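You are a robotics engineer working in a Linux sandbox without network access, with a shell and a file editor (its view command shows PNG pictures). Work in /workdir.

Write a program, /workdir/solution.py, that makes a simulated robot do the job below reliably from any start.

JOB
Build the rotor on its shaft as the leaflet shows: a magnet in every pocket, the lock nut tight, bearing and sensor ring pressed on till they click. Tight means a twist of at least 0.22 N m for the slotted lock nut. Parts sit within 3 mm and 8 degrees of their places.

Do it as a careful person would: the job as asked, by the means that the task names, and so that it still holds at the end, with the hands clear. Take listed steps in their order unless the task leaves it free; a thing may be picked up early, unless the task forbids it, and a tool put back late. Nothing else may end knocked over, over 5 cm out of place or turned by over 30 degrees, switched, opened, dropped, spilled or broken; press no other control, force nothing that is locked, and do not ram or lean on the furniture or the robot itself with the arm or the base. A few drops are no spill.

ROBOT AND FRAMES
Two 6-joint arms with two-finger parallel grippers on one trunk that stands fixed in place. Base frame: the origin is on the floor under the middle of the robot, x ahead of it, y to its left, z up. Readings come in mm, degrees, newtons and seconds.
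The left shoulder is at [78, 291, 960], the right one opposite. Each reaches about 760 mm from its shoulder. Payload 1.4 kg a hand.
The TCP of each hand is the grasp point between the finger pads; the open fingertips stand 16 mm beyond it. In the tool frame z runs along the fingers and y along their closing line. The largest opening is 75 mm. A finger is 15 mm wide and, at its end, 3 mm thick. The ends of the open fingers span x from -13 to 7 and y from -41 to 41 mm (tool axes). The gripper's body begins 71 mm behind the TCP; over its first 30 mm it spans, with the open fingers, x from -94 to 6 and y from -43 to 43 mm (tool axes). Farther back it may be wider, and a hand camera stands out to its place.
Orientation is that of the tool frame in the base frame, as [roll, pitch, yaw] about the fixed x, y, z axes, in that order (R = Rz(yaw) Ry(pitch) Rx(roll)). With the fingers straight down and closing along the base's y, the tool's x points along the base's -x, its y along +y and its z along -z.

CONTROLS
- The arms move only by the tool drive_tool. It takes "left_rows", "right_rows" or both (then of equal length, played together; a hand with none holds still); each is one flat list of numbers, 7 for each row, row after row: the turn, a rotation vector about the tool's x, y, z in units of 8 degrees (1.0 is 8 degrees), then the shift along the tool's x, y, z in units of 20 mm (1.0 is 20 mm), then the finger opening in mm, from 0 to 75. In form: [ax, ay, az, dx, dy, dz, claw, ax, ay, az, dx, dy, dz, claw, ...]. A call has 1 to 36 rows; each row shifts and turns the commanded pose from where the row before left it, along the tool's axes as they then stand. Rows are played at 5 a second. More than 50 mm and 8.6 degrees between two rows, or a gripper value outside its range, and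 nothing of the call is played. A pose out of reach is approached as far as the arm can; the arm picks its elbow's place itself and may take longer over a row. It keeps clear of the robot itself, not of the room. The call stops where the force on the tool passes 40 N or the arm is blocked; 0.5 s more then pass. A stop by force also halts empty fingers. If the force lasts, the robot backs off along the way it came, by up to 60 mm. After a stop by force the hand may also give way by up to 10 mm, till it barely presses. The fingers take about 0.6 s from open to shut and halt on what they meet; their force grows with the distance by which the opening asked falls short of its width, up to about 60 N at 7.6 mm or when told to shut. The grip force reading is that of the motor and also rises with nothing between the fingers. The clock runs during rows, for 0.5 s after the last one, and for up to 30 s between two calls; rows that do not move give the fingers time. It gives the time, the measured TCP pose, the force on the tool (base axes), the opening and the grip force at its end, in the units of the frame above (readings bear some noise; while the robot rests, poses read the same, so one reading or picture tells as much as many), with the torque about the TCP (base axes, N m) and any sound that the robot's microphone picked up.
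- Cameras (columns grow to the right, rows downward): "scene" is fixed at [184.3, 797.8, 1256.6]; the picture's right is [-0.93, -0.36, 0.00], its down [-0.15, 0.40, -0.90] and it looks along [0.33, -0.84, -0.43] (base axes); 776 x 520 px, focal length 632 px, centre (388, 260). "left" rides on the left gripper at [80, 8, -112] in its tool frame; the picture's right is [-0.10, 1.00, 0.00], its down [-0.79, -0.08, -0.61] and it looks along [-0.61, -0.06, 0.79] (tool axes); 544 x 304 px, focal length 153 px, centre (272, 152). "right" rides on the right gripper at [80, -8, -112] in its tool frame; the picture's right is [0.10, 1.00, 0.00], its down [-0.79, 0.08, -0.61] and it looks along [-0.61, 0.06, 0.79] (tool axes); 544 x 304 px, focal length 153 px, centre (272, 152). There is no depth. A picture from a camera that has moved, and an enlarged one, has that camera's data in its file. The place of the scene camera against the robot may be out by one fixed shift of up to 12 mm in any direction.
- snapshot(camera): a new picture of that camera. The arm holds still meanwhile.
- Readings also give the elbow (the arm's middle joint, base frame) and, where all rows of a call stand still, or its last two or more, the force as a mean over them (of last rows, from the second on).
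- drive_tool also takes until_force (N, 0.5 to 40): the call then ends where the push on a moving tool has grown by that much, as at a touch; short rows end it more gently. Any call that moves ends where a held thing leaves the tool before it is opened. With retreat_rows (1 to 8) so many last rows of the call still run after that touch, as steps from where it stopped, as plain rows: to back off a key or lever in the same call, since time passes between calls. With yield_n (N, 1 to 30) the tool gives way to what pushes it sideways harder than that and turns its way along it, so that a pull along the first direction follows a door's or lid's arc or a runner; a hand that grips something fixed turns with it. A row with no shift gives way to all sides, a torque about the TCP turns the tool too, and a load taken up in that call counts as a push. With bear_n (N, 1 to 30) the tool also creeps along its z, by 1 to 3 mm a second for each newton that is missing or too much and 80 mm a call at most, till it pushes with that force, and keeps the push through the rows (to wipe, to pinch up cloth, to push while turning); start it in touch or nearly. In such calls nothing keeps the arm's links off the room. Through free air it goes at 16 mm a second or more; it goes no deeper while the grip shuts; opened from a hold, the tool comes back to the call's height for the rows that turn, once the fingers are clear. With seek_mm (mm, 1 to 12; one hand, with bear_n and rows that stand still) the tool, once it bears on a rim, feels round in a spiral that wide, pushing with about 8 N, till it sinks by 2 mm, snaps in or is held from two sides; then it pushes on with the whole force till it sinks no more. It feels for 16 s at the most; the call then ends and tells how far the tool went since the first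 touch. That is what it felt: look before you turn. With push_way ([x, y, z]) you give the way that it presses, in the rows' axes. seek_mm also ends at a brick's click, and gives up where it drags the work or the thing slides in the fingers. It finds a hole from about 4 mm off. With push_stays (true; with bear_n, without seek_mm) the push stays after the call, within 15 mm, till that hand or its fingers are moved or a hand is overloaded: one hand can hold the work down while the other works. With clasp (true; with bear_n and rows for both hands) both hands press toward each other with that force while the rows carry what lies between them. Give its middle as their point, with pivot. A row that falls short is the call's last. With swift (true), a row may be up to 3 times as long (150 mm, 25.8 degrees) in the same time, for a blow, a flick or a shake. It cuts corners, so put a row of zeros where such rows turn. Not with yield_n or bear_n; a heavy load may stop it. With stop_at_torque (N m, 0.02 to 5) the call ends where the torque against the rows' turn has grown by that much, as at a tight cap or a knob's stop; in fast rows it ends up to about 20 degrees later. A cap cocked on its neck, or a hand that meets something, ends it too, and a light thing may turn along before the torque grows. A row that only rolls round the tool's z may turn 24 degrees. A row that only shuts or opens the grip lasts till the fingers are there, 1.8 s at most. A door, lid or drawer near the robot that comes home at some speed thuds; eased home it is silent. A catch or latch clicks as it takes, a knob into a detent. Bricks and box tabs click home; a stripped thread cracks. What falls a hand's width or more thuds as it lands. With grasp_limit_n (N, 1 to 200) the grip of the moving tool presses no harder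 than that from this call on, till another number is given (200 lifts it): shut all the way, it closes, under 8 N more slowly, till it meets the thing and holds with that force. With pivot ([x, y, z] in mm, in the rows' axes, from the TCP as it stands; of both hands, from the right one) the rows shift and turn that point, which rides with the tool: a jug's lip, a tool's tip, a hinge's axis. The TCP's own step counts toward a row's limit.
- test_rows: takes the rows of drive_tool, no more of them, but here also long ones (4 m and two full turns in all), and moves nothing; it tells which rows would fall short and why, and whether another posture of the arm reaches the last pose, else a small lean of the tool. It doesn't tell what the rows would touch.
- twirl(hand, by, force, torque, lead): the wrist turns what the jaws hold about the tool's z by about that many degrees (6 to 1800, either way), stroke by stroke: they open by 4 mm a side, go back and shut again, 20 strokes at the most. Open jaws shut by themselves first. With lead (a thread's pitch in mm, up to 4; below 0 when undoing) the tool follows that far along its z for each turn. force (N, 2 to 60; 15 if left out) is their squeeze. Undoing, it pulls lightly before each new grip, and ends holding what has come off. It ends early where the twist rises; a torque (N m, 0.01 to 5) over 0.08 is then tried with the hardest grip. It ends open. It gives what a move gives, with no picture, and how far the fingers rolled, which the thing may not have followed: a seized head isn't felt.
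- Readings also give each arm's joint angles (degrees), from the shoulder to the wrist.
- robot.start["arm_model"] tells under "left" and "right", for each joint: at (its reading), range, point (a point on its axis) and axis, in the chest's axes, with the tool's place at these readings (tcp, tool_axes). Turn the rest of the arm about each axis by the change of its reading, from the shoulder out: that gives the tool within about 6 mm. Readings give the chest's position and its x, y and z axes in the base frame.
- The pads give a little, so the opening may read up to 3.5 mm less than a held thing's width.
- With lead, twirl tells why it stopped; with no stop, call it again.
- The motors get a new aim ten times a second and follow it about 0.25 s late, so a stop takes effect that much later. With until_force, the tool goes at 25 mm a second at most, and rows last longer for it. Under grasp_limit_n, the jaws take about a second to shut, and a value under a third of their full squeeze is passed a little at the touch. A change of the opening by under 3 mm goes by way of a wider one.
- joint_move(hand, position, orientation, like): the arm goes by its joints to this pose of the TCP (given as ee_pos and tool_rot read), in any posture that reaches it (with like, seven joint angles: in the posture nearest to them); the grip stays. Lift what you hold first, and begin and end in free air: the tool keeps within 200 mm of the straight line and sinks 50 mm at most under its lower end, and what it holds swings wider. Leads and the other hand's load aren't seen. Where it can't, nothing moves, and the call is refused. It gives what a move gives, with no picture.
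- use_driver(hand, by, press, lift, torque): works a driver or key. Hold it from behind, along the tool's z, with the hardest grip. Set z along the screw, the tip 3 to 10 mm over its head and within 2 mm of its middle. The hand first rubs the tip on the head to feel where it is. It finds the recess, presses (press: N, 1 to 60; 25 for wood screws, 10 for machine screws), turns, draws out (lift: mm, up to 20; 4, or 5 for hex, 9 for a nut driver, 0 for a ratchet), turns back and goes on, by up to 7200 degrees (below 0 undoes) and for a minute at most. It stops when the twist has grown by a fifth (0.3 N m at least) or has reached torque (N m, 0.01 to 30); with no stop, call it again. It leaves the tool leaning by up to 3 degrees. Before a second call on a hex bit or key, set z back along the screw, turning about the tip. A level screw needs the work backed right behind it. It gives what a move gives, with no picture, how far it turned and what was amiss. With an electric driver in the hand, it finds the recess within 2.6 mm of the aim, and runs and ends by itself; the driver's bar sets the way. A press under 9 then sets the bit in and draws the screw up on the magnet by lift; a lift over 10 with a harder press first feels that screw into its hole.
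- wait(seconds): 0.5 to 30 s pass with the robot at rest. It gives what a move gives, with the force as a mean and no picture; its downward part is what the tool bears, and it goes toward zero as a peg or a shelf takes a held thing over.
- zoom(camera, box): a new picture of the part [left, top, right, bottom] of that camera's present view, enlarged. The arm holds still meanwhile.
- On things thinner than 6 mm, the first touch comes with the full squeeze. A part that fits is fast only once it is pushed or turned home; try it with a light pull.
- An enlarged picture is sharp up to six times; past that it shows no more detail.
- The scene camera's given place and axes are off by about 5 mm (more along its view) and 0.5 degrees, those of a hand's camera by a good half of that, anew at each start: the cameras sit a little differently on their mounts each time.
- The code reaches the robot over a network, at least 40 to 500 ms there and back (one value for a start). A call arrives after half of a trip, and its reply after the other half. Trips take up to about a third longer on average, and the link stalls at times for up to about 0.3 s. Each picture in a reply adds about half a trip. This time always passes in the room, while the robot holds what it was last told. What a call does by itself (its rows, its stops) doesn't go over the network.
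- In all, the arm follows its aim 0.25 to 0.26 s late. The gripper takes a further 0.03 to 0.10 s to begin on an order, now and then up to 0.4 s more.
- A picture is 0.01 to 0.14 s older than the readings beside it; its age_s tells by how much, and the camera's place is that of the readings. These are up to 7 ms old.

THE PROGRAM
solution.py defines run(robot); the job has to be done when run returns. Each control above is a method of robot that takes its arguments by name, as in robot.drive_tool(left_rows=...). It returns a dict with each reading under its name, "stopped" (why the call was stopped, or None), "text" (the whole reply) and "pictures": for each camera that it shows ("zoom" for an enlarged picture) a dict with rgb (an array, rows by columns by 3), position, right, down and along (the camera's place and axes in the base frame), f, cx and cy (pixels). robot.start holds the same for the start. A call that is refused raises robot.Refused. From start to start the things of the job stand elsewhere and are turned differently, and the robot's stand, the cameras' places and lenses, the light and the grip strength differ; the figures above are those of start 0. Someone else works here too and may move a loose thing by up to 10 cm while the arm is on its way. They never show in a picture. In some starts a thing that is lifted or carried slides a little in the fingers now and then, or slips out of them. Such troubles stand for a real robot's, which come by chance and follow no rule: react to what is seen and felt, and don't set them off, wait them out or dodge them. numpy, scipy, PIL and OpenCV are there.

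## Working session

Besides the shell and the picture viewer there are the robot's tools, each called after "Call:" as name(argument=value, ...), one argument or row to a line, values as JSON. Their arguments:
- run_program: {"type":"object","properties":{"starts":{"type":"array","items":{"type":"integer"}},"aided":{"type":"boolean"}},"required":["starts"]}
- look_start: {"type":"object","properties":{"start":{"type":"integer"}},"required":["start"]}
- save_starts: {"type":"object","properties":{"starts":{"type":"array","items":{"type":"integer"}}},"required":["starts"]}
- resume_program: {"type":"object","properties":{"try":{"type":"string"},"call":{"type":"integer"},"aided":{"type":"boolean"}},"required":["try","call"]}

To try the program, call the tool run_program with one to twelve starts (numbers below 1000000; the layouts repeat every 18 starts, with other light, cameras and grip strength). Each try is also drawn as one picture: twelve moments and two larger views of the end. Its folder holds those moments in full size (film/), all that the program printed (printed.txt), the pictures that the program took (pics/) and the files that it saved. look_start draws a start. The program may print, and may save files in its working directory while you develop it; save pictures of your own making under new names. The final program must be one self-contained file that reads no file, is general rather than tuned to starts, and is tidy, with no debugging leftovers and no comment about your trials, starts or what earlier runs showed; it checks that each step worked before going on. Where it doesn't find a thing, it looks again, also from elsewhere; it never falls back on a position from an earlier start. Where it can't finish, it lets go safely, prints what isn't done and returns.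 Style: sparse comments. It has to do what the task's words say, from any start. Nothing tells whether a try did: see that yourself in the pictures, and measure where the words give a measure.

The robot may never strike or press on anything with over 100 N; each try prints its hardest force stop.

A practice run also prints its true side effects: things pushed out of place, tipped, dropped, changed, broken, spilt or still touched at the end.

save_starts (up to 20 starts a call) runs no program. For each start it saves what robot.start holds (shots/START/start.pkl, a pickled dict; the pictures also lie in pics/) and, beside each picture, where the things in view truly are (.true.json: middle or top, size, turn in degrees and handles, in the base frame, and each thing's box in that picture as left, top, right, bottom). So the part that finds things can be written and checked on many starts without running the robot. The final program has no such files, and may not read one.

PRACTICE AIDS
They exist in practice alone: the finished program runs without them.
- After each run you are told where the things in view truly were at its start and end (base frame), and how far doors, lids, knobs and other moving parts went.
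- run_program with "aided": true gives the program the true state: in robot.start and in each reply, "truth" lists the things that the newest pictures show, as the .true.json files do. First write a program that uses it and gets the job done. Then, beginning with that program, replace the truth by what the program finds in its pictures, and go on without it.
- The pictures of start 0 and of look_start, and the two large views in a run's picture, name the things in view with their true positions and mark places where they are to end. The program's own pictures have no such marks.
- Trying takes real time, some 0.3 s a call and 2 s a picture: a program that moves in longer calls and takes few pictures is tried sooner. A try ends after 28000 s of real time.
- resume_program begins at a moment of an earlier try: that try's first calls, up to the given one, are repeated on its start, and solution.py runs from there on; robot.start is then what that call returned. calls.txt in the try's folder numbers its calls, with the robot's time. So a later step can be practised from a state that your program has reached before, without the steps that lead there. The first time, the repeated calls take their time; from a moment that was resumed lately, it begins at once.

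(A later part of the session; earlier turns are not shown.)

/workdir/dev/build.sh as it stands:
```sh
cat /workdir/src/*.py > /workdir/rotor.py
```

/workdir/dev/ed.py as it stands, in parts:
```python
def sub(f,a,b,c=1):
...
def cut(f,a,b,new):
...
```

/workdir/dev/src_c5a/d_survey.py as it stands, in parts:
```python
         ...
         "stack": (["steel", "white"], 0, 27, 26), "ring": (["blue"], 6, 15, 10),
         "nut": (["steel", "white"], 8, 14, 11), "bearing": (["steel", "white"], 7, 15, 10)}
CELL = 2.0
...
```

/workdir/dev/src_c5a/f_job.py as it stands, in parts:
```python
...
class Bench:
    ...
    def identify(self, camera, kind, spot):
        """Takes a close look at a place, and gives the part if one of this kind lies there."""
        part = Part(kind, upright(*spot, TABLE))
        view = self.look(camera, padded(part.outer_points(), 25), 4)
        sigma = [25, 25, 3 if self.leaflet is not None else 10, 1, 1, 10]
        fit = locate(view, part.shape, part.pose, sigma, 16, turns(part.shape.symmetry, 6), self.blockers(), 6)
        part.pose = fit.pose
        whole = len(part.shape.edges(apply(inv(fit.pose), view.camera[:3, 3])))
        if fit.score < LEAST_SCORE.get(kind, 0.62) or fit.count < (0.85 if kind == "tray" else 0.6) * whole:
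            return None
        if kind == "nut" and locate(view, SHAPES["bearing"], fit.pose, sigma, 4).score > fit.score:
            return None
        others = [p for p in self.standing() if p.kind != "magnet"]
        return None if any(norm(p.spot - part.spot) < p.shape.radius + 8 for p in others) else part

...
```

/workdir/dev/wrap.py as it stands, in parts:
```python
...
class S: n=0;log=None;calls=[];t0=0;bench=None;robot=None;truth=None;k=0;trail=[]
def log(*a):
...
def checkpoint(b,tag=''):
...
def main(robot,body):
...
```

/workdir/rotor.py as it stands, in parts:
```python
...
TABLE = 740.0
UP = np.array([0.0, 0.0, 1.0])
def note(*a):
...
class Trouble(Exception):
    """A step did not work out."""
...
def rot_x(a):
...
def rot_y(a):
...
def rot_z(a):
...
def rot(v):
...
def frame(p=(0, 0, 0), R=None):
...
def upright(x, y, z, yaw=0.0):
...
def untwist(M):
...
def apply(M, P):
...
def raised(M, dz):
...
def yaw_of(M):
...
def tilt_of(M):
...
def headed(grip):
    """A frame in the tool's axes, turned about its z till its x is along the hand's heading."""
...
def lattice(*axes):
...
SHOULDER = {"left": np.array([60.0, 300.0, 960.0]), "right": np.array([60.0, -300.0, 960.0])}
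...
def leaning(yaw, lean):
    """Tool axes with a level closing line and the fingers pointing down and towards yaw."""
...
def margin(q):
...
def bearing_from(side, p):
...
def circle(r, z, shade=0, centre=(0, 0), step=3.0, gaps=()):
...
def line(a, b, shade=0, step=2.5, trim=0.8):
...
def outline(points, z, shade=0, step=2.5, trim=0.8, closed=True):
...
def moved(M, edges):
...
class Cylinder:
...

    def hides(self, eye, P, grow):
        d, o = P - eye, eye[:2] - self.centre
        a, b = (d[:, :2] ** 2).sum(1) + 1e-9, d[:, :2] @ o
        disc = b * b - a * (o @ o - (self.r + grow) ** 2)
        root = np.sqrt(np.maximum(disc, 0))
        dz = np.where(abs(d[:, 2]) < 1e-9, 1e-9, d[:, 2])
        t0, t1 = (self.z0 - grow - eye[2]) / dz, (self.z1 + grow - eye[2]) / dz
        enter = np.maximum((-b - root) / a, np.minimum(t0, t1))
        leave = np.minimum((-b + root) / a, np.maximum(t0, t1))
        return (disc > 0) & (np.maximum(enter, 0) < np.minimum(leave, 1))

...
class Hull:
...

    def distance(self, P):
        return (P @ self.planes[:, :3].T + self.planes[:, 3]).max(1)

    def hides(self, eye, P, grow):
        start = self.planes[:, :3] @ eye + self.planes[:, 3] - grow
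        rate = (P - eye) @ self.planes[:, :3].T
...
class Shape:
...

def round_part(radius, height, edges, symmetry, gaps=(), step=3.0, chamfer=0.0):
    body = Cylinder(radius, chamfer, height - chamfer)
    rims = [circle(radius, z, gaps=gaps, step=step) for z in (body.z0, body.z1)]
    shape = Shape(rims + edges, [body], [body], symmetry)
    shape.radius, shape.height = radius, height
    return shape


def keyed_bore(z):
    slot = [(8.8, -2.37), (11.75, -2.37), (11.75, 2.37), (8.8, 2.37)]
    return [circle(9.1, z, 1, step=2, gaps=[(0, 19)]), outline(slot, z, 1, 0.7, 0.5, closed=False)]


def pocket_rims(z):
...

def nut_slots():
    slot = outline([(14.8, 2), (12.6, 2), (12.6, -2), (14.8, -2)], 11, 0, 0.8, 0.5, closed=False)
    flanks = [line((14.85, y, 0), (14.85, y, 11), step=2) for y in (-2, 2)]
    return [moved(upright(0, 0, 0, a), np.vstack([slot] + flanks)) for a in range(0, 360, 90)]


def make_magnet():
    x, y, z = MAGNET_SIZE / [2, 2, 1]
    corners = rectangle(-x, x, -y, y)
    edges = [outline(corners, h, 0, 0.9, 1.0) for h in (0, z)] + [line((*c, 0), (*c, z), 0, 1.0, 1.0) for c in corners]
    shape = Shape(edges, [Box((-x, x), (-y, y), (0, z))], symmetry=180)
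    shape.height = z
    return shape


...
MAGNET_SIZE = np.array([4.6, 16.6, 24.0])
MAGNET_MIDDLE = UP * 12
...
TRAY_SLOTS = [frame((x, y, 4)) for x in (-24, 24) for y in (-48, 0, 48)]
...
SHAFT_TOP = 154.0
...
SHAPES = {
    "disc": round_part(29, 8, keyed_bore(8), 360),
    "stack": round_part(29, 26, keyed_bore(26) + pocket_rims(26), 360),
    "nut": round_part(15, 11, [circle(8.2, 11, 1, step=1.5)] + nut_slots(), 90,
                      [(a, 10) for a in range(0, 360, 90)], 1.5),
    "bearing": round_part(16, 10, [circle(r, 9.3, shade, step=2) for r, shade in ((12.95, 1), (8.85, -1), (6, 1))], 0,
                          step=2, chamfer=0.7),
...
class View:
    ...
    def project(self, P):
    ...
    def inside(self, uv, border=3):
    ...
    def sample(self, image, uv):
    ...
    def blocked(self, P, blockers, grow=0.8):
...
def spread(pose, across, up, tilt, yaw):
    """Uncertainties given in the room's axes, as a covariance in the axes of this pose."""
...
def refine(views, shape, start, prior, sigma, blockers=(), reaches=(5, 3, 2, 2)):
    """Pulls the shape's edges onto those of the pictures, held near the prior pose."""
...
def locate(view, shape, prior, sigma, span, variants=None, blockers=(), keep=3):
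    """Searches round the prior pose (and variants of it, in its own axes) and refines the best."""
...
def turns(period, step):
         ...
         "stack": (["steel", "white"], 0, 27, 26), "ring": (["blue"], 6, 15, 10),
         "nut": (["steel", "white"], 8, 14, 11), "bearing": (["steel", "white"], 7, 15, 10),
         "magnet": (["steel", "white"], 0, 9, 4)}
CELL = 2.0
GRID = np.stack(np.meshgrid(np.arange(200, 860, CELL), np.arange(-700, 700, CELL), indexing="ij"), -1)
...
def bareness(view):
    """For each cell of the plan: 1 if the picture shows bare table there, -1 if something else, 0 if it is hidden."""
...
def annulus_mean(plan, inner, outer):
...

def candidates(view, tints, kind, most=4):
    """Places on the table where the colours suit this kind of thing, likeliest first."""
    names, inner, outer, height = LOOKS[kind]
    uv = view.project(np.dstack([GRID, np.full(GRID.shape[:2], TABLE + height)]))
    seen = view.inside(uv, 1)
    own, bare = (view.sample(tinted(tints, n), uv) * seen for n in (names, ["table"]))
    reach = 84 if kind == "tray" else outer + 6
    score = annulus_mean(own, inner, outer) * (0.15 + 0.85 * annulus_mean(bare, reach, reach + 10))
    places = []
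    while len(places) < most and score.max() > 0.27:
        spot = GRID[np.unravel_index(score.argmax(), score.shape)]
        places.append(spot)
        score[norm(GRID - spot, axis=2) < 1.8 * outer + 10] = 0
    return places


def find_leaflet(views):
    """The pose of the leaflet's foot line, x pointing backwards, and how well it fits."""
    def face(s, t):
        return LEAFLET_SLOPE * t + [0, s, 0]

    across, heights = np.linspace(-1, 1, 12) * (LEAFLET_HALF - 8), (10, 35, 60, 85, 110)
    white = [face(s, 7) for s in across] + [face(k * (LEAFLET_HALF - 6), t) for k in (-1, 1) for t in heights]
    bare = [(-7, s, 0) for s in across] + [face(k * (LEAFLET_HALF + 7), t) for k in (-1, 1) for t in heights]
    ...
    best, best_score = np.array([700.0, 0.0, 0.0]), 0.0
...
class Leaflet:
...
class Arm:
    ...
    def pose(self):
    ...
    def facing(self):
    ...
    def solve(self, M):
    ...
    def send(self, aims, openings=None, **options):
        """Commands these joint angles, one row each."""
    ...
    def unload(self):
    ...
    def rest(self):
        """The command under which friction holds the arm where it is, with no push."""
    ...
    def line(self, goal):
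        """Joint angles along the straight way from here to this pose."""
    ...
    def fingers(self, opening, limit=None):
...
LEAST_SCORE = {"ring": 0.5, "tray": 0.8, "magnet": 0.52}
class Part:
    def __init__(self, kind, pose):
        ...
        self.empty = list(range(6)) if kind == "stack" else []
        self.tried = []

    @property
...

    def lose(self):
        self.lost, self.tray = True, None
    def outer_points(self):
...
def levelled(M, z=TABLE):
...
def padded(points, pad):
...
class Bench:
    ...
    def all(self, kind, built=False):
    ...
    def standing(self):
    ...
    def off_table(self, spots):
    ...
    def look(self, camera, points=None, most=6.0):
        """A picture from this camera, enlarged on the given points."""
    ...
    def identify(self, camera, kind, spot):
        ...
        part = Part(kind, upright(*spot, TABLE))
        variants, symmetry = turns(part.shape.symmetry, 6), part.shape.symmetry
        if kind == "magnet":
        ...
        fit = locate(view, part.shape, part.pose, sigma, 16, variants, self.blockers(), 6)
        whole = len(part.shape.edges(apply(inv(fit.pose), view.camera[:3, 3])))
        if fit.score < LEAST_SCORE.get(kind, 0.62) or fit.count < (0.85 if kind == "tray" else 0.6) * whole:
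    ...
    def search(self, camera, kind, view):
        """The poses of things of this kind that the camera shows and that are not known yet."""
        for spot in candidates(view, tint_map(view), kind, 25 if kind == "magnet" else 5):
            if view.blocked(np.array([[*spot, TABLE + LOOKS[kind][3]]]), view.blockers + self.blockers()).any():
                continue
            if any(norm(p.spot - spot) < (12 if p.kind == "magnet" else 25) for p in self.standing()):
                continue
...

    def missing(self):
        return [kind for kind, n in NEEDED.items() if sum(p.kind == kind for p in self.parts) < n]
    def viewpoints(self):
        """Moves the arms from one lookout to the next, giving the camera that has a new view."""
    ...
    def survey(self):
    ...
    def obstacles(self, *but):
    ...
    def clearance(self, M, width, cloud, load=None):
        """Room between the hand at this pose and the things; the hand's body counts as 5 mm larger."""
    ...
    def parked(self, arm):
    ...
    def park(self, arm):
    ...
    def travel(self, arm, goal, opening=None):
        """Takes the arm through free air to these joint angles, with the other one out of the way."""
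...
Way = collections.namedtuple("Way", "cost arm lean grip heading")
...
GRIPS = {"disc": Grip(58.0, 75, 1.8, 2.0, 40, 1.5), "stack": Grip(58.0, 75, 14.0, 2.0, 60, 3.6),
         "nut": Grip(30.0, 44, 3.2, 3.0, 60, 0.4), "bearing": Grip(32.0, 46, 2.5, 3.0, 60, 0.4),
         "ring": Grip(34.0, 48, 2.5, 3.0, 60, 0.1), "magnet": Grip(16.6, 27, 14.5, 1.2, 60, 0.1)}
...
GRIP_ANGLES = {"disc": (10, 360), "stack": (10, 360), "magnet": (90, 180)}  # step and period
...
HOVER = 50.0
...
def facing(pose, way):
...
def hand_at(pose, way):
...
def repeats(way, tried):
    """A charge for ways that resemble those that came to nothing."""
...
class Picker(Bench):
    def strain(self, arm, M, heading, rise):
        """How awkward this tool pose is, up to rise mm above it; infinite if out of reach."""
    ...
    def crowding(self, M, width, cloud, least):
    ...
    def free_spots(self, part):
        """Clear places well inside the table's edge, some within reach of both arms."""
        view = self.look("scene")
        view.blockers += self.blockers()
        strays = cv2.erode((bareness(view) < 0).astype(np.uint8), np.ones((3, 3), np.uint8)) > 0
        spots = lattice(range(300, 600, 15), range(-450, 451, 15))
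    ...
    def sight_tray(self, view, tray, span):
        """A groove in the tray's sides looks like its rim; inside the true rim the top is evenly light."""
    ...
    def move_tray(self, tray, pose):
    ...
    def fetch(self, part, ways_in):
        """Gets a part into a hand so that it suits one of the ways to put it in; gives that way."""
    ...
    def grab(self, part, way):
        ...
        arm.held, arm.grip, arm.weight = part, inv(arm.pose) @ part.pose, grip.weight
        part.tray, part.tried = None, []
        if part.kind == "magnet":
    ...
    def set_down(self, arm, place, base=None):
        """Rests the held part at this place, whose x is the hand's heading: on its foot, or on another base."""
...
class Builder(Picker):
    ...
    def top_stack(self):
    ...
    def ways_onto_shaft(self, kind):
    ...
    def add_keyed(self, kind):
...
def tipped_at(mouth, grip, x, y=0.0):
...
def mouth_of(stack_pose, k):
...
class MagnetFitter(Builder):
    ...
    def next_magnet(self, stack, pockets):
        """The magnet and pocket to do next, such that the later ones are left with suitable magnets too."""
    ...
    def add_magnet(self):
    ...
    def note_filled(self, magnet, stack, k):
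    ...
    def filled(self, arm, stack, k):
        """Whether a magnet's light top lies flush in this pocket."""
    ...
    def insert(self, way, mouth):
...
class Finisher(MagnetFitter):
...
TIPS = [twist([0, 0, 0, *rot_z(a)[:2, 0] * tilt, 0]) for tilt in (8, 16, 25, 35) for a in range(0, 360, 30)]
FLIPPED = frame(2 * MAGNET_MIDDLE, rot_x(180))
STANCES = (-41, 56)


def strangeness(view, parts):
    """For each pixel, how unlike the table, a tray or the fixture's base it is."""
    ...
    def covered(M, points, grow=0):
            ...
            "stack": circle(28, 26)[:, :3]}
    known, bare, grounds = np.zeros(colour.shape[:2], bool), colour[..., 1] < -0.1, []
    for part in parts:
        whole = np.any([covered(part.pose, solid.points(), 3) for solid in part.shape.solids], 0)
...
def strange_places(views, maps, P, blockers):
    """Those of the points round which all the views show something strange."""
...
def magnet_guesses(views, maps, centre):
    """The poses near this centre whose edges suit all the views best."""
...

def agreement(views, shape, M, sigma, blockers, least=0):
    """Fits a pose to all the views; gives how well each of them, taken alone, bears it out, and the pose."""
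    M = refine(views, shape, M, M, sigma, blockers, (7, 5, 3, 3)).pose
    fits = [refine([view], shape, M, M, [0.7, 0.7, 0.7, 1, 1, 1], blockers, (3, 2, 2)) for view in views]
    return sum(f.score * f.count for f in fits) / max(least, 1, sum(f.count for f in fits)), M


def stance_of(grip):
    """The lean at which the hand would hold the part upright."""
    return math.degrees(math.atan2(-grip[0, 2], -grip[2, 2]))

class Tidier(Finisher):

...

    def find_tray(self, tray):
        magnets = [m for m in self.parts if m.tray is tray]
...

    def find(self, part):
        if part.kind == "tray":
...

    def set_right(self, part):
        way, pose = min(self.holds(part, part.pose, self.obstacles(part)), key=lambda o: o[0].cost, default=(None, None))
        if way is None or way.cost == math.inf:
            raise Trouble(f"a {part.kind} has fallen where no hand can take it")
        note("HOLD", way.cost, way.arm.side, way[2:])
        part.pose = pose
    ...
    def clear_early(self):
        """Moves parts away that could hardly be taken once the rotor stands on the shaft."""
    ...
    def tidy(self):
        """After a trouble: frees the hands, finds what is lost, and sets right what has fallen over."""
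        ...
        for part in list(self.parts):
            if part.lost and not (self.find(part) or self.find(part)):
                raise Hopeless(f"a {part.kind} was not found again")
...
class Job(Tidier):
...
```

```bash
cd /workdir; cp -r src v/src_048; python3 - <<'E'
import sys;sys.path.insert(0,'dev')
from ed import *
B='src/b_shapes.py'
sub(B,'''    def hides(self, eye, P, grow):
        d, o = P - eye''','''    def distance(self, P):
        return np.max([norm(P[:, :2] - self.centre, axis=1) - self.r, self.z0 - P[:, 2], P[:, 2] - self.z1], 0)

    def hides(self, eye, P, grow):
        d, o = P - eye''')
cut(B,'def round_part(','def keyed_bore','''def turned_over(height):
    return frame(UP * height, rot_x(180))


def round_part(radius, height, face, symmetry, others=(), gaps=(), step=3.0, chamfer=0.0):
    """The edges of the face are found on the underside too."""
    body = Cylinder(radius, chamfer, height - chamfer)
    face = np.vstack([circle(radius, body.z1, gaps=gaps, step=step), *face])
    shape = Shape([face, moved(turned_over(height), face), *others], [body], [body], symmetry)
    shape.radius, shape.height = radius, height
    return shape


''')
cut(B,'def nut_slots','def make_magnet','''def make_nut():
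    slot = outline([(14.8, 2), (12.6, 2), (12.6, -2), (14.8, -2)], 11, 0, 0.8, 0.5, closed=False)
    flanks = np.vstack([line((14.85, y, 0), (14.85, y, 11), step=2) for y in (-2, 2)])
    angles = range(0, 360, 90)
    slots, flanks = ([moved(upright(0, 0, 0, a), edges) for a in angles] for edges in (slot, flanks))
    return round_part(15, 11, [circle(8.2, 11, 1, step=1.5), *slots], 90, flanks, [(a, 10) for a in angles], 1.5)


''')
cut(B,'    "stack": round_part(','    "bearing"','''    "stack": round_part(29, 26, keyed_bore(26), 360, pocket_rims(26)),
    "nut": make_nut(),
''')
F='src/f_job.py'
sub(F,"        self.tried = []\n","        self.tried, self.finds = [], []\n")
sub(F,'''    def lose(self):''','''    def turned_up(self, pose, up=UP):
        """Of the two poses that a part with like ends can be said to have, the one whose top is nearer to up."""
        return pose @ turned_over(self.shape.height) if self.kind != "stack" and pose[:3, 2] @ up < 0 else pose

    def lose(self):''')
cut(F,'''        variants, symmetry = turns(part.shape.symmetry, 6)''','''        whole = len(''','''        view = self.look(camera, padded(part.outer_points(), 25), 4)
        sigma = [25, 25, 3 if self.leaflet is not None else 10, 1, 1, 10]
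        fit = locate(view, part.shape, part.pose, sigma, 16, turns(part.shape.symmetry, 6), self.blockers(), 6)
''')
sub(F,'kind, 25 if kind == "magnet" else 5):','kind):')
sub(F,'if any(norm(p.spot - spot) < (12 if p.kind == "magnet" else 25) for p in self.standing()):','if any(norm(p.spot - spot) < 25 for p in self.standing()):')
sub(F,'''    def missing(self):''','''    def strays(self, camera):
        """As bareness, with the known things left out."""
        view = self.look(camera)
        view.blockers += self.blockers()
        return bareness(view)

    def missing(self):''')
D='src/d_survey.py'
sub(D,''', "bearing": (["steel", "white"], 7, 15, 10),
         "magnet": (["steel", "white"], 0, 9, 4)}''',''', "bearing": (["steel", "white"], 7, 15, 10)}''')
sub(D,'def candidates(view, tints, kind, most=4):','''def peaks(score, least, apart, most=5):
    places = []
    while len(places) < most and score.max() > least:
        places.append(GRID[np.unravel_index(score.argmax(), score.shape)])
        score = score * (norm(GRID - places[-1], axis=2) >= apart)
    return places


def candidates(view, tints, kind):''')
cut(D,'''    places = []
    while len(places) < most and score.max() > 0.27''','''

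def find_leaflet''','''    return peaks(score, 0.27, 1.8 * outer + 10)
''')
G='src/g_pick.py'
sub(G,'''        view = self.look("scene")
        view.blockers += self.blockers()
        strays = cv2.erode((bareness(view) < 0).astype''','''        strays = cv2.erode((self.strays("scene") < 0).astype''')
sub(G,"part.tray, part.tried = None, []","part.tray, part.tried, part.finds = None, [], []")

K='src/k_fallen.py'
sub(K,'FLIPPED = frame(2 * MAGNET_MIDDLE, rot_x(180))\n','')
sub(K,'''    known, bare, grounds = np.zeros(colour.shape[:2], bool), colour[..., 1] < -0.1, []
''','''    known, bare, grounds = covered(leaflet, Leaflet.face.corners, 2), colour[..., 1] < -0.1, []
''')
sub(K,'def strangeness(view, parts):','def strangeness(view, parts, leaflet):')
sub(K,'''def stance_of(grip):''','''def supported(P, parts):
    """Whether a body with these surface points could rest so, on the table or on the parts."""
    gap = np.min([P[:, 2] - TABLE] + [s.distance(apply(inv(p.pose), P)) for p in parts for s in p.shape.solids], 0)
    feet = (P - P.mean(0))[gap < 2.5] @ np.array([rot_z(a)[:, 0] for a in range(0, 360, 30)]).T
    return P[:, 2].min() > TABLE - 3.5 and feet.max(0, initial=-99).min() > -2.5


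def stance_of(grip):''')
cut(K,'class Tidier','    def find_tray','''def stands(grip, leeway=0.0):
    return abs(grip[1, 2]) < 0.5 and STANCES[0] - leeway < stance_of(grip) < STANCES[1] + leeway


def bases(part, grip):
    """Frames, in the held part's axes, on which it can rest."""
    middle, across = UP * part.shape.height / 2, np.cross(grip[1, :3], UP)
    axes = np.eye(3) if part.kind == "magnet" else np.array([UP, across / norm(across)])
    for up in np.vstack([axes, -axes]):
        yield frame(middle + up * ((part.shape.cloud() - middle) @ up).min(), Rotation.align_vectors([up], [UP])[0].as_matrix())


class Tidier(Finisher):

    def views_of(self, arm, spot, radius, sides=(-50, 0, 50)):
        """Pictures of a spot from several sides, made to agree about a tray that lies there."""
        cloud, views, out = self.obstacles(), [], bearing_from(arm.side, spot)
        floor = min(self.floor(spot), TABLE + self.top())
        trays = [t for t in self.all("tray") if not t.lost and norm(t.spot - spot) < 110]
        stations = sorted(itertools.product(range(30, 250, 15), (5, 20, 35), (95, 140, 185)), key=lambda s: s[0] + 3 * s[1] + s[2])
        for turn in sides:
            for back, lean, height in stations:
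                M = frame([*spot, floor + height] - rot_z(out + turn)[:, 0] * back, leaning(out + turn, lean))
                if margin(arm.solve(M)) > 3 and self.clearance(M, 75, cloud) > 14:
                    self.travel(arm, arm.solve(M), 75)
                    views.append(self.look(arm.side, padded(np.array([[*spot, TABLE + 10], [*spot, floor + 15]]), radius)))
                    break
        for view, tray in itertools.product(views, trays[:1]):
            seen = self.sight_tray(view, tray, 12)
            if seen is not None and view is views[0]:
                self.move_tray(tray, seen)
            elif seen is not None:
                view.camera = tray.pose @ inv(seen) @ view.camera
        return views

    def guess_magnet(self, magnet, views, spot, span):
        """The likeliest pose of a loose magnet near the spot, after its score."""
        near = [p for p in self.standing() if norm(p.spot - spot) < 190]
        blockers, maps = [(p.shape, p.pose) for p in near], [strangeness(view, near, self.leaflet) for view in views]
        body = (magnet.shape.cloud() - MAGNET_MIDDLE) * [0.6, 0.85, 0.85] + MAGNET_MIDDLE

        def rated(M, sigma, bonus=0.0):
            score, _, M = agreement(views, magnet.shape, M, sigma, blockers, 200)
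            P, strange = apply(M, body), [0.0]
            for view, image in zip(views, maps):
                uv = view.project(P)
                strange += list(view.sample(image, uv)[view.inside(uv) & ~view.blocked(P, view.blockers + blockers, 0)])
            vain = sum(norm(apply(M, MAGNET_MIDDLE) - earlier) < 5 for earlier in magnet.finds)
            return score * np.mean(strange) + bonus - 0.06 * vain, M

        def rested(M):
            k = np.argmax(abs(M[2, :3]))
            middle, R = apply(M, MAGNET_MIDDLE), rot(np.degrees(np.cross(M[:3, k], UP * np.sign(M[2, k])))) @ M[:3, :3]
            return frame([*middle[:2], self.floor(middle[:2]) + MAGNET_SIZE[k] / 2], R) @ frame(-MAGNET_MIDDLE)

        slots = [tray.pose @ slot for tray in near if tray.kind == "tray" for slot in TRAY_SLOTS]
        slots = [M for M in slots if all(norm(p.spot - M[:2, 3]) > 5 for p in near if p.kind == "magnet")]
        options = [(rated(M, [0.6, 0.6, 0.5, 3, 4, 2], 0.1)[0], M) for M in slots]
        top = int(self.top()) if norm(spot - self.fixture.spot) < 80 else 12
        across = range(-span, span + 1, 3)
        grid = lattice(across, across, [*range(2, 33, 3), *range(top - 1, top + 16, 3)]) + [*spot, TABLE]
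        for centre in strange_places(views, maps, grid[self.off_table(grid[:, :2]) < 10], blockers):
            if any(score > SURE for score, _ in options):
                break
            loose = [rated(M, [3, 3, 3, 10, 10, 10]) for M in magnet_guesses(views, maps, centre)]
            lying = [rested(M) for _, M in sorted(loose, key=lambda o: -o[0])[:8]]
            loose += [rated(M, spread(M, 3, 0.7, 0.3, 10), 0.08) for M in lying]
            options += [(score, M) for score, M in loose if supported(apply(M, magnet.shape.cloud()), near)]
        return max(options, key=lambda o: o[0], default=(0, None))

    def guess_round(self, part, views, spot, span):
        """The likeliest pose of a round part near the spot, after its score: upright, on its side, upside down or aslant."""
        shape, blockers = part.shape, self.blockers()
        on_side = frame(UP * shape.radius, rot_y(90)) @ frame(-UP * shape.height / 2)
        rests = [(np.eye(4), shape.symmetry), (on_side, 360)] + [(turned_over(shape.height), 360)] * (part.kind == "stack")
        starts = [(upright(*spot, z) @ rest, span, [inv(rest) @ turn @ rest for turn in turns(period or 8, 8)])
                  for z in {TABLE, min(self.floor(spot), TABLE + 26)} for rest, period in rests]
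        if norm(spot - self.fixture.spot) < 45:
            starts += [(self.fixture.pose @ frame(UP * z), 4, turns(shape.symmetry, 8)) for z in np.arange(self.top(), SHAFT_TOP + 2, 5)]
        least = 0.5 * len(shape.fixed)
        fits = [locate(view, shape, M, spread(M, reach, 3, 1, 8), reach, variants, blockers, 5)
                for view in views[::2] for M, reach, variants in starts]
        options = [agreement(views, shape, f.pose, spread(f.pose, 5, 4, 1, 4), blockers, least) for f in fits]
        score, evidence, M = max(options, key=lambda o: o[1])
        for view in views:
            tipped = locate(view, shape, M, [6, 6, 6, 6, 6, 8], 12, TIPS + (turns(shape.symmetry, 8) or []), blockers, 6)
            other = agreement(views, shape, tipped.pose, [5, 5, 5, 5, 5, 5], blockers, least)
            if other[0] > score + 0.08 and other[1] > evidence:
                score, evidence, M = other
        return score + 0.62 - LEAST_SCORE.get(part.kind, 0.62), M

    def examine(self, arm, part, spot, least):
        """Looks for a lost part near the spot. A doubtful find counts only if closer views from other sides repeat it."""
        guess, size = (self.guess_magnet, 10) if part.kind == "magnet" else (self.guess_round, part.shape.radius)
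        views = self.views_of(arm, spot, 45 + size)
        score, M = guess(part, views, spot, 54) if views else (0, None)
        note("GUESS", part.kind, score, None if M is None else (Part(part.kind, M).middle, M[2, :3]))
        if least - 0.1 < score < SURE:
            first = Part(part.kind, M).middle
            views = self.views_of(arm, first[:2], 20 + size, (-75, -25, 25, 75))
            score, M = guess(part, views, first[:2], 18) if views else (0, None)
            note("AGAIN", part.kind, score, None if M is None else (Part(part.kind, M).middle, M[2, :3]))
            if least < score < SURE and norm(Part(part.kind, M).middle - first) > 6:
                return False
        if score > least:
            self.note_found(part, part.turned_up(M))
        return score > least

    def note_found(self, part, pose):
        part.pose = pose if tilt_of(pose) > 5 else levelled(pose, pose[2, 3])
        part.finds.append(part.middle)
        note("FOUND", part.kind, part.middle, pose[2, :3])
        for tray in self.all("tray"):
            if part.kind == "magnet" and (abs(apply(inv(tray.pose), part.middle)[:2]) < [52, 80]).all():
                part.tray, part.slot = tray, inv(tray.pose) @ part.pose
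        at = inv(self.fixture.pose) @ part.pose
        if part.kind in ("disc", "stack") and norm(at[:2, 3]) < 5 and at[2, 3] < self.top() + 1.5 and not part.askew:
            part.pose, part.built = self.fixture.pose @ frame(UP * self.top()), True

    def leads(self, part):
        """Spots at which to look for a lost part, the likeliest first."""
        def by_distance(spots):
            return sorted(spots, key=lambda spot: norm(spot - part.spot))

        yield part.spot
        size, votes = 8 if part.kind == "magnet" else part.shape.radius, []
        for k, camera in enumerate(self.viewpoints()):
            if k == 0:
                for arm in self.arms.values():
                    self.park(arm)
            votes.append(self.strays(camera))
            stray = (np.min(votes, 0) < 0) & (np.sum(votes, 0) < 0) & (self.off_table(GRID) < -4)
            yield from by_distance(peaks(annulus_mean(stray.astype(np.float32), 0, size), 0.4, 45))
            if k == 2:
                places = [apply(t.pose, [0, y, 0])[:2] for t in self.all("tray") for y in (-35, 35)]
                yield from by_distance(places + [self.fixture.spot + rot_z(a)[:2, 0] * 45 for a in range(0, 360, 90)])

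''')
cut(K,'    def find(self, part):','    def set_right','''    def find(self, part, least):
        if part.kind == "tray":
            return self.find_tray(part)
        if part.kind == "magnet" and norm(part.spot - self.fixture.spot) < 45 and self.all("stack", True):
            stack, arm = self.top_stack(), min(self.arms.values(), key=self.parked)
            for k in stack.empty:
                if self.filled(arm, stack, k):
                    self.note_filled(part, stack, k)
                    return True
        examined = []
        for spot in self.leads(part):
            if all(norm(spot - other) > 15 for other in examined):
                examined.append(spot)
                arms = sorted(self.arms.values(), key=lambda arm: norm(spot - SHOULDER[arm.side][:2]))
                if any(self.examine(arm, part, spot, least) for arm in arms[:2 if norm(spot - self.fixture.spot) < 60 else 1]):
                    return True
        return False

    def holds(self, part, pose, cloud, standing_only=False):
        """Ways to take a part in any attitude with a level closing line, each with the part's pose foot first."""
        shape, usual = part.shape, GRIPS[part.kind]
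        middle, lowest = apply(pose, UP * shape.height / 2), apply(pose, shape.cloud())[:, 2].min()
        if part.kind == "magnet":
            axes = [(pose[:3, k], MAGNET_SIZE[k]) for k in range(3) if abs(pose[2, k]) < 0.6]
        else:
            axes = [(rot_z(a)[:, 0], usual.width) for a in range(0, 180, 15)] + [(np.cross(UP, pose[:3, 2]), usual.width)]
            axes = [(axis, width) for axis, width in axes if abs(axis @ pose[:3, 2]) < 0.1 * norm(axis)]
        for (axis, width), sign, lean in itertools.product(axes, (1, -1), range(10, 61, 5)):
            heading = math.degrees(math.atan2(-sign * axis[0], sign * axis[1]))
            R = leaning(heading, lean)
            M = part.turned_up(pose, -R[:, 2])
            at_once = stands(R.T @ M[:3, :3])
            if not at_once and (standing_only or part.kind != "magnet" and lean < 45):
                continue
            corner = apply(M, UP * (usual.height + 3)) if at_once and part.kind == "magnet" else middle
            x, y, z = (np.r_[corner[:2], max(corner[2] - 3.5, lowest - 0.3)] - M[:3, 3]) @ rot_z(heading)
            grip = usual._replace(width=width, opening=min(75, width + 14), height=z, setback=-x, aside=y)
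            for arm in self.arms.values():
                way = Way(0, arm, lean, grip, heading)
                cost = self.strain(arm, hand_at(M, way), heading, HOVER)
                if cost < math.inf:
                    cost += self.crowding(raised(hand_at(M, way), 1.5), grip.opening, cloud, -0.5)
                    cost += max(0.0, -30 - stance_of(R.T @ M[:3, :3])) / 5 if at_once else 20 - lean / 10
                    yield way._replace(cost=cost + 40 * axis[2] ** 2 + repeats(way, part.tried)), M

    def put_aside(self, arm):
        """Stands the held part on a clear spot; one that is held badly for that is laid where it can be taken better."""
        part, cloud = arm.held, self.obstacles()
        rests = [None] if stands(arm.grip, 4) else [b for b in bases(part, arm.grip) if stands(arm.grip @ b, 8)]
        options = [(math.inf, None, None)]
        for spot, heading, base in itertools.product(self.free_spots(part), range(0, 360, 15), rests):
            place = upright(*spot, TABLE, heading)
            M = place @ inv(headed(arm.grip if base is None else arm.grip @ base))
            cost = self.strain(arm, M, heading, 35)
            if cost < math.inf:
                cost += self.crowding(raised(M, 3), min(arm.width + 14, 75), cloud, -3)
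                if base is not None:
                    cost += min((way.cost for way, _ in self.holds(part, M @ arm.grip, cloud, True)), default=50)
            options.append((cost, place, base))
        cost, place, base = min(options, key=lambda o: o[0])
        if cost == math.inf:
            raise Trouble(f"there is no room to put a {part.kind} down")
        note("ASIDE", cost, untwist(place), base is not None, stance_of(arm.grip))
        self.set_down(arm, place, base)

''')
sub(K,'''        if way is None or way.cost == math.inf:
''','''        if way is None or way.cost == math.inf:
            part.lose()
''')
sub(K,'not (self.find(part) or self.find(part))','not (self.find(part, 0.53) or self.find(part, 0.45))')
sub(K,'STANCES = (-41, 56)\n','STANCES = (-41, 56)\nSURE = 0.68\n')
cut(K,'def agreement','def supported','''def agreement(views, shape, M, sigma, blockers, least=0):
    """Fits a pose to all the views; gives the share of edges that each, taken alone, bears out, their surplus and the pose."""
    M = refine(views, shape, M, M, sigma, blockers, (7, 5, 3, 3)).pose
    fits = [refine([view], shape, M, M, [0.7, 0.7, 0.7, 1, 1, 1], blockers, (3, 2, 2)) for view in views]
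    matched, count = sum(f.score * f.count for f in fits), max(least, 1, sum(f.count for f in fits))
    return matched / count, matched - 0.45 * count, M


''')
E
sh dev/build.sh; python3 -c "
import rotor
for k,s in rotor.SHAPES.items(): print(k,len(s.fixed))"; grep -n "LYING\|FLIPPED" rotor.py
```

```text
disc 200
stack 344
nut 276
bearing 270
ring 212
magnet 188
tray 178
357:LYING = [frame(R=R) for R in (rot_y(90), rot_x(90), np.eye(3))]  # with its x, y or z upright
```

```bash
cd /workdir; python3 - <<'E'
import sys;sys.path.insert(0,'dev')
from ed import *
sub('src/b_shapes.py','LYING = [frame(R=R) for R in (rot_y(90), rot_x(90), np.eye(3))]  # with its x, y or z upright\n','')
E
sh dev/build.sh; cat dev/ev.sh; cat src/j_nut.py | sed -n 95,131p
cat > dev/drops.py <<'E'
import sys;sys.path.insert(0,'/workdir/dev')
from wrap import *
from rotor import *
import rotor as R,random,copy
LIMIT=1500;ORDER='stack magnet nut magnet disc magnet stack magnet bearing magnet ring magnet stack magnet magnet magnet'
class Enough(BaseException): pass
NAMES={'stack':'stack','magnet':'blank','nut':'nut','disc':'disc','bearing':'bearing','ring':'sensor'}
def truths(b,part):
    """true things of this kind that are no other known part"""
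    others=[p for p in b.parts if p.kind==part.kind and p is not part]
    seen={}
    for c in S.calls:
        if c[0]>S.since:
            for t in c[3].get('truth') or []:
                if NAMES[part.kind] in t['name'] and min([norm(p.middle-t['centre']) for p in others]+[99])>9: seen[0]=t
    t=seen.get(0)
    return t and (t['centre'],t['tilt'],t['foot_top_z'])
def saving(name):
    f=getattr(Tidier,name)
    def g(b,part,views,spot,span):
        os.makedirs('cases',exist_ok=True);vs=[copy.copy(v) for v in views]
        for v in vs: v.rgb=v.rgb.astype('uint8');v._responses=None
        P(open(f'cases/{S.n}.pkl','wb')).dump((b,part,vs,spot,span,truths(b,part),S.drop))
        R.locate=S.locate
        try: return f(b,part,views,spot,span)
        finally: R.locate=S.hooked;log('TRUE',truths(b,part),'spot',spot.round())
    setattr(Tidier,name,g)
def recover(job,part):
    for k in range(5):
        try: job.tidy();return True
        except Hopeless as t: log('HOPELESS',t);return False
        except Exception as t: R.note('TROUBLE',t)
    log('HOPELESS many troubles');return False
def body(robot):
    job=Job(robot);S.bench=job;S.since=0;S.drop=0;res=[]
    rnd=random.Random(int(abs(robot.start['left_ee_pos'][1])*10))
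    if not hasattr(Tidier,'sv'): Tidier.sv=1;saving('guess_magnet');saving('guess_round');S.hooked=R.locate
    def nt(*a):
        log(*a)
        if a[0]=='TROUBLE' and not isinstance(a[1],Trouble): log('CRASH',traceback.format_exc())
        if a[0] in('TROUBLE','GUESS') and time.time()-S.t0>LIMIT+400: raise Enough()
    R.note=nt
    order=ORDER.split();k=rnd.randrange(len(order));order=order[k:]+order[:k]
    try:
        job.survey();job.clear_early();job.add_keyed('disc');job.add_keyed('stack')
        for kind in order*3:
            if time.time()-S.t0>LIMIT: break
            if not job.all(kind) or kind=='magnet' and not job.top_stack().empty: continue
            log('STEP drop',kind,'| real %.0f'%(time.time()-S.t0));checkpoint(job)
            try:
                if kind=='magnet':
                    part,k,ways=job.next_magnet(job.top_stack(),job.top_stack().empty);way=job.fetch(part,ways);arm=way.arm
                    goal=arm.solve(raised(tipped_at(facing(mouth_of(job.top_stack().pose,k),way),way.grip,-3),22)@inv(arm.facing))
                else:
                    part=job.all(kind)[0];way=job.fetch(part,job.ways_onto_shaft(kind));arm=way.arm
                    goal=arm.solve(job.fixture.pose@upright(0,0,SHAFT_TOP+16,0 if kind in GRIP_ANGLES else way.heading-yaw_of(job.fixture.pose))@inv(arm.grip if kind in GRIP_ANGLES else arm.facing))
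                t=rnd.uniform(-.15,1.1);fol=arm.follow
                if t>0:
                    arm.follow=lambda path,**k: fol(path[:max(1,int(len(path)*t))],**k)
                    try: job.travel(arm,goal) if job.parked(arm.other) else (job.park(arm.other),job.travel(arm,goal))
                    finally: del arm.follow
                log('INJECT',kind,(arm.pose@arm.grip)[:3,3].round(),'t %.2f'%t);S.drop=S.n
                robot.drive_tool(**{arm.side+'_rows':[0,0,0,0,0,0,min(75,arm.width+5)]*2})
                arm.send([arm.aim]*5)
                log('NOT DROPPED')
            except Trouble as t: log('TROUBLE',t)
            S.since=S.n;checkpoint(job);t0=time.time()
            ok=recover(job,part)
            if ok:
                S.since=S.n;job.look('scene',padded(part.outer_points(),30));tr=truths(job,part)
                log('CHECK',kind,'built' if part.built else '',part.middle.round(),tr,'%.0fs'%(time.time()-t0))
                if kind=='magnet' and not part.built:
                    for k in range(4):
                        al=job.all;job.all=lambda kd,built=False: [] if (kd,built)==('stack',False) else [part] if (kd,built)==('magnet',False) else al(kd,built)
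                        try: nm=job.next_magnet(job.top_stack(),job.top_stack().empty)
                        finally: del job.all
                        job.next_magnet=lambda *a: nm
                        try: job.add_magnet()
                        except Trouble as t: log('TROUBLE',t)
                        finally: del job.next_magnet
                        if part.built or not recover(job,part) or part.built: break
                    ok=part.built;log('USED',ok)
            res.append(kind[0]+'-+'[ok])
            if not ok:
                job.parts.remove(part)
                for a in job.arms.values():
                    if a.held: a.unload();a.fingers(75)
    except Enough: print('time')
    print(*res)
def run(robot):
    if not hasattr(S,'locate'): S.locate=R.locate
    main(robot,body)
E
cp dev/drops.py solution.py; python3 -c "import solution"
```

```text
grep -E "STEP|TROUBLE|INJECT|FOUND|HOLD|DRAG|ASIDE|EARLY|HEARD|TEXT|REFUSED|STOPPED|Error|width" /workdir/runs/$1/log.txt | sed -E 's/(\.[0-9]{2})[0-9]+/\1/g; s/np.float64//g; s/Grip//; s/array//g; s/ +/ /g; s/sim [0-9]+//' | cut -c1-${2:-130}
            arm.fingers(0, 60 if near else 14)
            steps = np.linspace(first, last, math.ceil((first - last) / 20) + 1 if near else 2)
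            end, tight = self.stroke(way, F, height, steps)
            arm.fingers(TURNING_GRIP.opening)
            if tight:
                height, _ = self.measure(arm, nut)
                note("NUT", height)
                arm.rise(45)
                self.tight = height is not None and height < self.top() + 1.2
                if self.tight:
                    return
                break
        raise Trouble("the nut does not come tight")

    def press_on(self, kind):
        part, seat = self.all(kind)[0], SEATS[kind]
        ways = charged(self.ways_onto_end(kind, seat), lambda way: ((way.lean - 15) / 10) ** 2)
        way = self.fetch(part, ways)
        arm = way.arm
        self.bring_over_shaft(way)
        arm.clicked = False
        self.thread_on(arm, seat + 6)
        for force in (13, 18, 25, 32):
            arm.press(arm.grip[:3, 3], force)
            note("PRESSED", force, arm.clicked)
            if arm.clicked:
                break
        self.let_go(arm, way.grip.opening)
        height, _ = self.measure(arm, part)
        note("SEAT", height)
        arm.rise(35)
        if not arm.clicked and (height is None or height > seat + 0.8):
            part.lose()
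            raise Trouble(f"the {kind} does not click home")
        part.pose, part.built = self.fixture.pose @ frame((0, 0, seat)), True
```

Call:
run_program(
  starts=[120,121,128,131],
  aided=true,
)

```text
start 120: the program ran to its end; ended at 252 s after 131 calls; force stops 0; side effects: ro stack is still touched; ro stack does not stay where it was left; picture: runs/049_start120/film.png
truly, at the start (base frame, mm): balance disc middle [474.0, 54.0, 744.0], turned 91.0 degrees; lamination stack middle [698.0, 353.0, 753.0], turned -28.0 degrees; magnet blank middle [488.0, 365.0, 756.0], turned -4.0 degrees; magnet blank middle [485.0, 318.0, 756.0], turned -4.0 degrees; magnet blank middle [481.0, 270.0, 756.0], turned -4.0 degrees; magnet blank middle [536.0, 362.0, 756.0], turned -4.0 degrees; magnet blank middle [533.0, 314.0, 756.0], turned -4.0 degrees; magnet blank middle [529.0, 266.0, 756.0], turned -4.0 degrees; lamination stack middle [590.0, 185.0, 753.0], turned 59.0 degrees; magnet blank middle [498.0, -18.0, 756.0], turned -17.0 degrees; magnet blank middle [484.0, -64.0, 756.0], turned -17.0 degrees; magnet blank middle [470.0, -109.0, 756.0], turned -17.0 degrees; magnet blank middle [544.0, -32.0, 756.0], turned -17.0 degrees; magnet blank middle [530.0, -78.0, 756.0], turned -17.0 degrees; magnet blank middle [516.0, -124.0, 756.0], turned -17.0 degrees; balance disc middle [690.0, -263.0, 744.0], turned -5.0 degrees
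truly, at the end (base frame, mm): balance disc middle [580.0, 100.0, 795.0], turned -90.0 degrees; lamination stack middle [685.0, 353.0, 781.0], turned -28.0 degrees; magnet blank middle [488.0, 365.0, 756.0], turned -4.0 degrees; magnet blank middle [485.0, 318.0, 756.0], turned -4.0 degrees; magnet blank middle [481.0, 270.0, 756.0], turned -4.0 degrees; magnet blank middle [536.0, 362.0, 756.0], turned -4.0 degrees; magnet blank middle [533.0, 314.0, 756.0], turned -4.0 degrees; magnet blank middle [529.0, 266.0, 756.0], turned -4.0 degrees; lamination stack middle [590.0, 185.0, 753.0], turned 59.0 degrees; magnet blank middle [498.0, -18.0, 756.0], turned -17.0 degrees; magnet blank middle [484.0, -64.0, 756.0], turned -17.0 degrees; magnet blank middle [470.0, -109.0, 756.0], turned -17.0 degrees; magnet blank middle [544.0, -32.0, 756.0], turned -17.0 degrees; magnet blank middle [530.0, -78.0, 756.0], turned -17.0 degrees; magnet blank middle [516.0, -124.0, 756.0], turned -17.0 degrees; balance disc middle [690.0, -263.0, 744.0], turned -5.0 degrees
^^^^^^^^^
  File "/workdir/rotor.py", line 835, in send
    raise Stopped(f"the {self.side} arm was stopped")
rotor.Stopped: the left arm was stopped

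calls 131 real 277 in calls 194

start 121: the program ran to its end; ended at 1963 s after 722 calls; force stops 0; side effects: ro magnet on the floor; picture: runs/049_start121/film.png
truly, at the start (base frame, mm): balance disc middle [357.0, 338.0, 744.0], turned 77.0 degrees; lamination stack middle [664.0, 131.0, 753.0], turned 20.0 degrees; magnet blank middle [490.0, 253.0, 756.0], turned 29.0 degrees; magnet blank middle [513.0, 211.0, 756.0], turned 29.0 degrees; magnet blank middle [536.0, 169.0, 756.0], turned 29.0 degrees; magnet blank middle [532.0, 276.0, 756.0], turned 29.0 degrees; magnet blank middle [555.0, 234.0, 756.0], turned 29.0 degrees; magnet blank middle [578.0, 192.0, 756.0], turned 29.0 degrees; lamination stack middle [394.0, -30.0, 753.0], turned -39.0 degrees; magnet blank middle [454.0, -177.0, 756.0], turned 5.0 degrees; magnet blank middle [458.0, -225.0, 756.0], turned 5.0 degrees; magnet blank middle [462.0, -273.0, 756.0], turned 5.0 degrees; magnet blank middle [501.0, -173.0, 756.0], turned 5.0 degrees; magnet blank middle [506.0, -221.0, 756.0], turned 5.0 degrees; magnet blank middle [510.0, -268.0, 756.0], turned 5.0 degrees; balance disc middle [533.0, -396.0, 744.0], turned -6.0 degrees
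truly, at the end (base frame, mm): balance disc middle [530.0, 0.0, 795.0], turned -90.0 degrees; lamination stack middle [664.0, 131.0, 753.0], turned 20.0 degrees; magnet blank middle [489.0, 254.0, 756.0], turned 29.0 degrees; magnet blank middle [531.0, 277.0, 756.0], turned 29.0 degrees; magnet blank middle [520.0, 20.0, 813.0], turned 119.0 degrees; lamination stack middle [530.0, 0.0, 812.0], turned -91.0 degrees; magnet blank middle [453.0, -177.0, 756.0], turned 5.0 degrees; magnet blank middle [458.0, -225.0, 756.0], turned 5.0 degrees; magnet blank middle [462.0, -273.0, 756.0], turned 5.0 degrees; magnet blank middle [506.0, -221.0, 756.0], turned 5.0 degrees; magnet blank middle [510.0, -269.0, 756.0], turned 5.0 degrees; balance disc middle [533.0, -396.0, 744.0], turned -6.0 degrees; slotted lock nut middle [376.0, -218.0, 745.0], turned 68.0 degrees; rotor bearing middle [498.0, 31.0, 759.0], turned 146.0 degrees; sensor ring middle [622.0, -223.0, 745.0], turned -88.0 degrees; rotor shaft middle [530.0, 0.0, 824.0], turned -90.0 degrees
time
b+ m+ r+
calls 722 real 1940 in calls 1287

start 128: the program ran to its end; ended at 1432 s after 699 calls; force stops 0; side effects: none; picture: runs/049_start128/film.png
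truly, at the start (base frame, mm): balance disc middle [505.0, 477.0, 744.0], turned -70.0 degrees; lamination stack middle [545.0, 281.0, 753.0], turned -167.0 degrees; magnet blank middle [409.0, 348.0, 756.0], turned -8.0 degrees; magnet blank middle [402.0, 301.0, 756.0], turned -8.0 degrees; magnet blank middle [395.0, 253.0, 756.0], turned -8.0 degrees; magnet blank middle [456.0, 342.0, 756.0], turned -8.0 degrees; magnet blank middle [449.0, 294.0, 756.0], turned -8.0 degrees; magnet blank middle [443.0, 247.0, 756.0], turned -8.0 degrees; lamination stack middle [392.0, 134.0, 753.0], turned 71.0 degrees; magnet blank middle [420.0, -72.0, 756.0], turned 5.0 degrees; magnet blank middle [424.0, -119.0, 756.0], turned 5.0 degrees; magnet blank middle [428.0, -167.0, 756.0], turned 5.0 degrees; magnet blank middle [468.0, -67.0, 756.0], turned 5.0 degrees; magnet blank middle [472.0, -115.0, 756.0], turned 5.0 degrees; magnet blank middle [476.0, -163.0, 756.0], turned 5.0 degrees; balance disc middle [580.0, -76.0, 744.0], turned -178.0 degrees
truly, at the end (base frame, mm): balance disc middle [530.0, 100.0, 795.0], turned -90.0 degrees; lamination stack middle [530.0, 100.0, 812.0], turned -94.0 degrees; magnet blank middle [409.0, 349.0, 756.0], turned -8.0 degrees; magnet blank middle [552.0, 99.0, 813.0], turned -4.0 degrees; magnet blank middle [395.0, 254.0, 756.0], turned -8.0 degrees; magnet blank middle [456.0, 342.0, 756.0], turned -8.0 degrees; magnet blank middle [449.0, 294.0, 756.0], turned -8.0 degrees; magnet blank middle [508.0, 101.0, 813.0], turned -3.0 degrees; lamination stack middle [393.0, 74.0, 753.0], turned 41.0 degrees; magnet blank middle [428.0, -167.0, 756.0], turned 5.0 degrees; magnet blank middle [471.0, -115.0, 756.0], turned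 5.0 degrees; magnet blank middle [518.0, 82.0, 813.0], turned 57.0 degrees; balance disc middle [580.0, -76.0, 744.0], turned -178.0 degrees; slotted lock nut middle [748.0, -154.0, 745.0], turned 20.0 degrees; rotor bearing middle [530.0, 100.0, 878.0], turned -128.0 degrees; sensor ring middle [310.0, -125.0, 745.0], turned 34.0 degrees
s+ m+ b+ m+ r+ m+
calls 699 real 1616 in calls 1278

start 131: the program ran to its end; ended at 1869 s after 726 calls; force stops 0; side effects: none; picture: runs/049_start131/film.png
truly, at the start (base frame, mm): balance disc middle [591.0, 152.0, 744.0], turned 30.0 degrees; lamination stack middle [686.0, -100.0, 753.0], turned -161.0 degrees; magnet blank middle [454.0, 186.0, 756.0], turned -35.0 degrees; magnet blank middle [426.0, 146.0, 756.0], turned -35.0 degrees; magnet blank middle [399.0, 107.0, 756.0], turned -35.0 degrees; magnet blank middle [493.0, 158.0, 756.0], turned -35.0 degrees; magnet blank middle [466.0, 119.0, 756.0], turned -35.0 degrees; magnet blank middle [439.0, 80.0, 756.0], turned -35.0 degrees; lamination stack middle [378.0, -175.0, 753.0], turned 26.0 degrees; magnet blank middle [440.0, -295.0, 756.0], turned 14.0 degrees; magnet blank middle [452.0, -342.0, 756.0], turned 14.0 degrees; magnet blank middle [464.0, -388.0, 756.0], turned 14.0 degrees; magnet blank middle [487.0, -283.0, 756.0], turned 14.0 degrees; magnet blank middle [499.0, -330.0, 756.0], turned 14.0 degrees; magnet blank middle [510.0, -377.0, 756.0], turned 14.0 degrees; balance disc middle [638.0, -260.0, 744.0], turned 25.0 degrees
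truly, at the end (base frame, mm): balance disc middle [580.0, -100.0, 795.0], turned -90.0 degrees; lamination stack middle [403.0, 277.0, 753.0], turned -139.0 degrees; magnet blank middle [454.0, 184.0, 756.0], turned -34.0 degrees; magnet blank middle [427.0, 145.0, 756.0], turned -34.0 degrees; magnet blank middle [400.0, 105.0, 756.0], turned -34.0 degrees; magnet blank middle [493.0, 157.0, 756.0], turned -34.0 degrees; magnet blank middle [439.0, 76.0, 757.0], turned -35.0 degrees; lamination stack middle [580.0, -100.0, 812.0], turned -90.0 degrees; magnet blank middle [440.0, -295.0, 756.0], turned 14.0 degrees; magnet blank middle [452.0, -342.0, 756.0], turned 14.0 degrees; magnet blank middle [464.0, -388.0, 756.0], turned 14.0 degrees; magnet blank middle [487.0, -283.0, 756.0], turned 14.0 degrees; magnet blank middle [499.0, -330.0, 756.0], turned 14.0 degrees; magnet blank middle [510.0, -377.0, 756.0], turned 14.0 degrees; balance disc middle [638.0, -260.0, 744.0], turned 25.0 degrees; slotted lock nut middle [679.0, -408.0, 745.0], turned 129.0 degrees
m+ m-
calls 726 real 1827 in calls 1208
```

```bash
cd /workdir
sed -i 's/STEP|TROUBLE|INJECT|FOUND/STEP|TROUBLE|INJECT|GUESS|AGAIN|TRUE|CHECK |USED|HOPELESS|CRASH|FOUND/' dev/ev.sh; sh dev/ev.sh 049_start120 220; grep -n "^\[1[23][0-9]\]" runs/049_start120/log.txt | cut -c1-220 | head -20; sed -n 118,131p runs/049_start120/calls.txt | tr '\n' ';'
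```

```text
[82] width 56.9
[103] width 57.1
[129] width 57.2
[130] TEXT drive_tool stopped in row 8 (left hand): the arm was blocked; the commanded pose is now the measured one | left joints allow a turn about the tool's z of: [130.0, -100.0] / stops so far: 1 / stopped in row 8 (
[131] TEXT drive_tool stopped in row 7 (left hand): the arm was blocked; the commanded pose is now the measured one | left joints allow a turn about the tool's z of: [130.0, -100.0] / stops so far: 2 / stopped in row 7 (
24:[129] width 57.2
25:[130] TEXT drive_tool stopped in row 8 (left hand): the arm was blocked; the commanded pose is now the measured one | left joints allow a turn about the tool's z of: [130.0, -100.0] / stops so far: 1 / stopped in row 
26:[131] TEXT drive_tool stopped in row 7 (left hand): the arm was blocked; the commanded pose is now the measured one | left joints allow a turn about the tool's z of: [130.0, -100.0] / stops so far: 2 / stopped in row 
27:[131] Traceback (most recent call last):
118 226.7 s drive_tool;119 226.8 s zoom;120 234.9 s drive_tool;121 235.7 s joint_move;122 235.8 s zoom;123 238.5 s drive_tool;124 238.6 s zoom;125 240.5 s drive_tool;126 242.1 s drive_tool;127 243.9 s drive_tool;128 245.5 s drive_tool;129 246.8 s drive_tool;130 249.5 s drive_tool;131 252.0 s drive_tool;
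```

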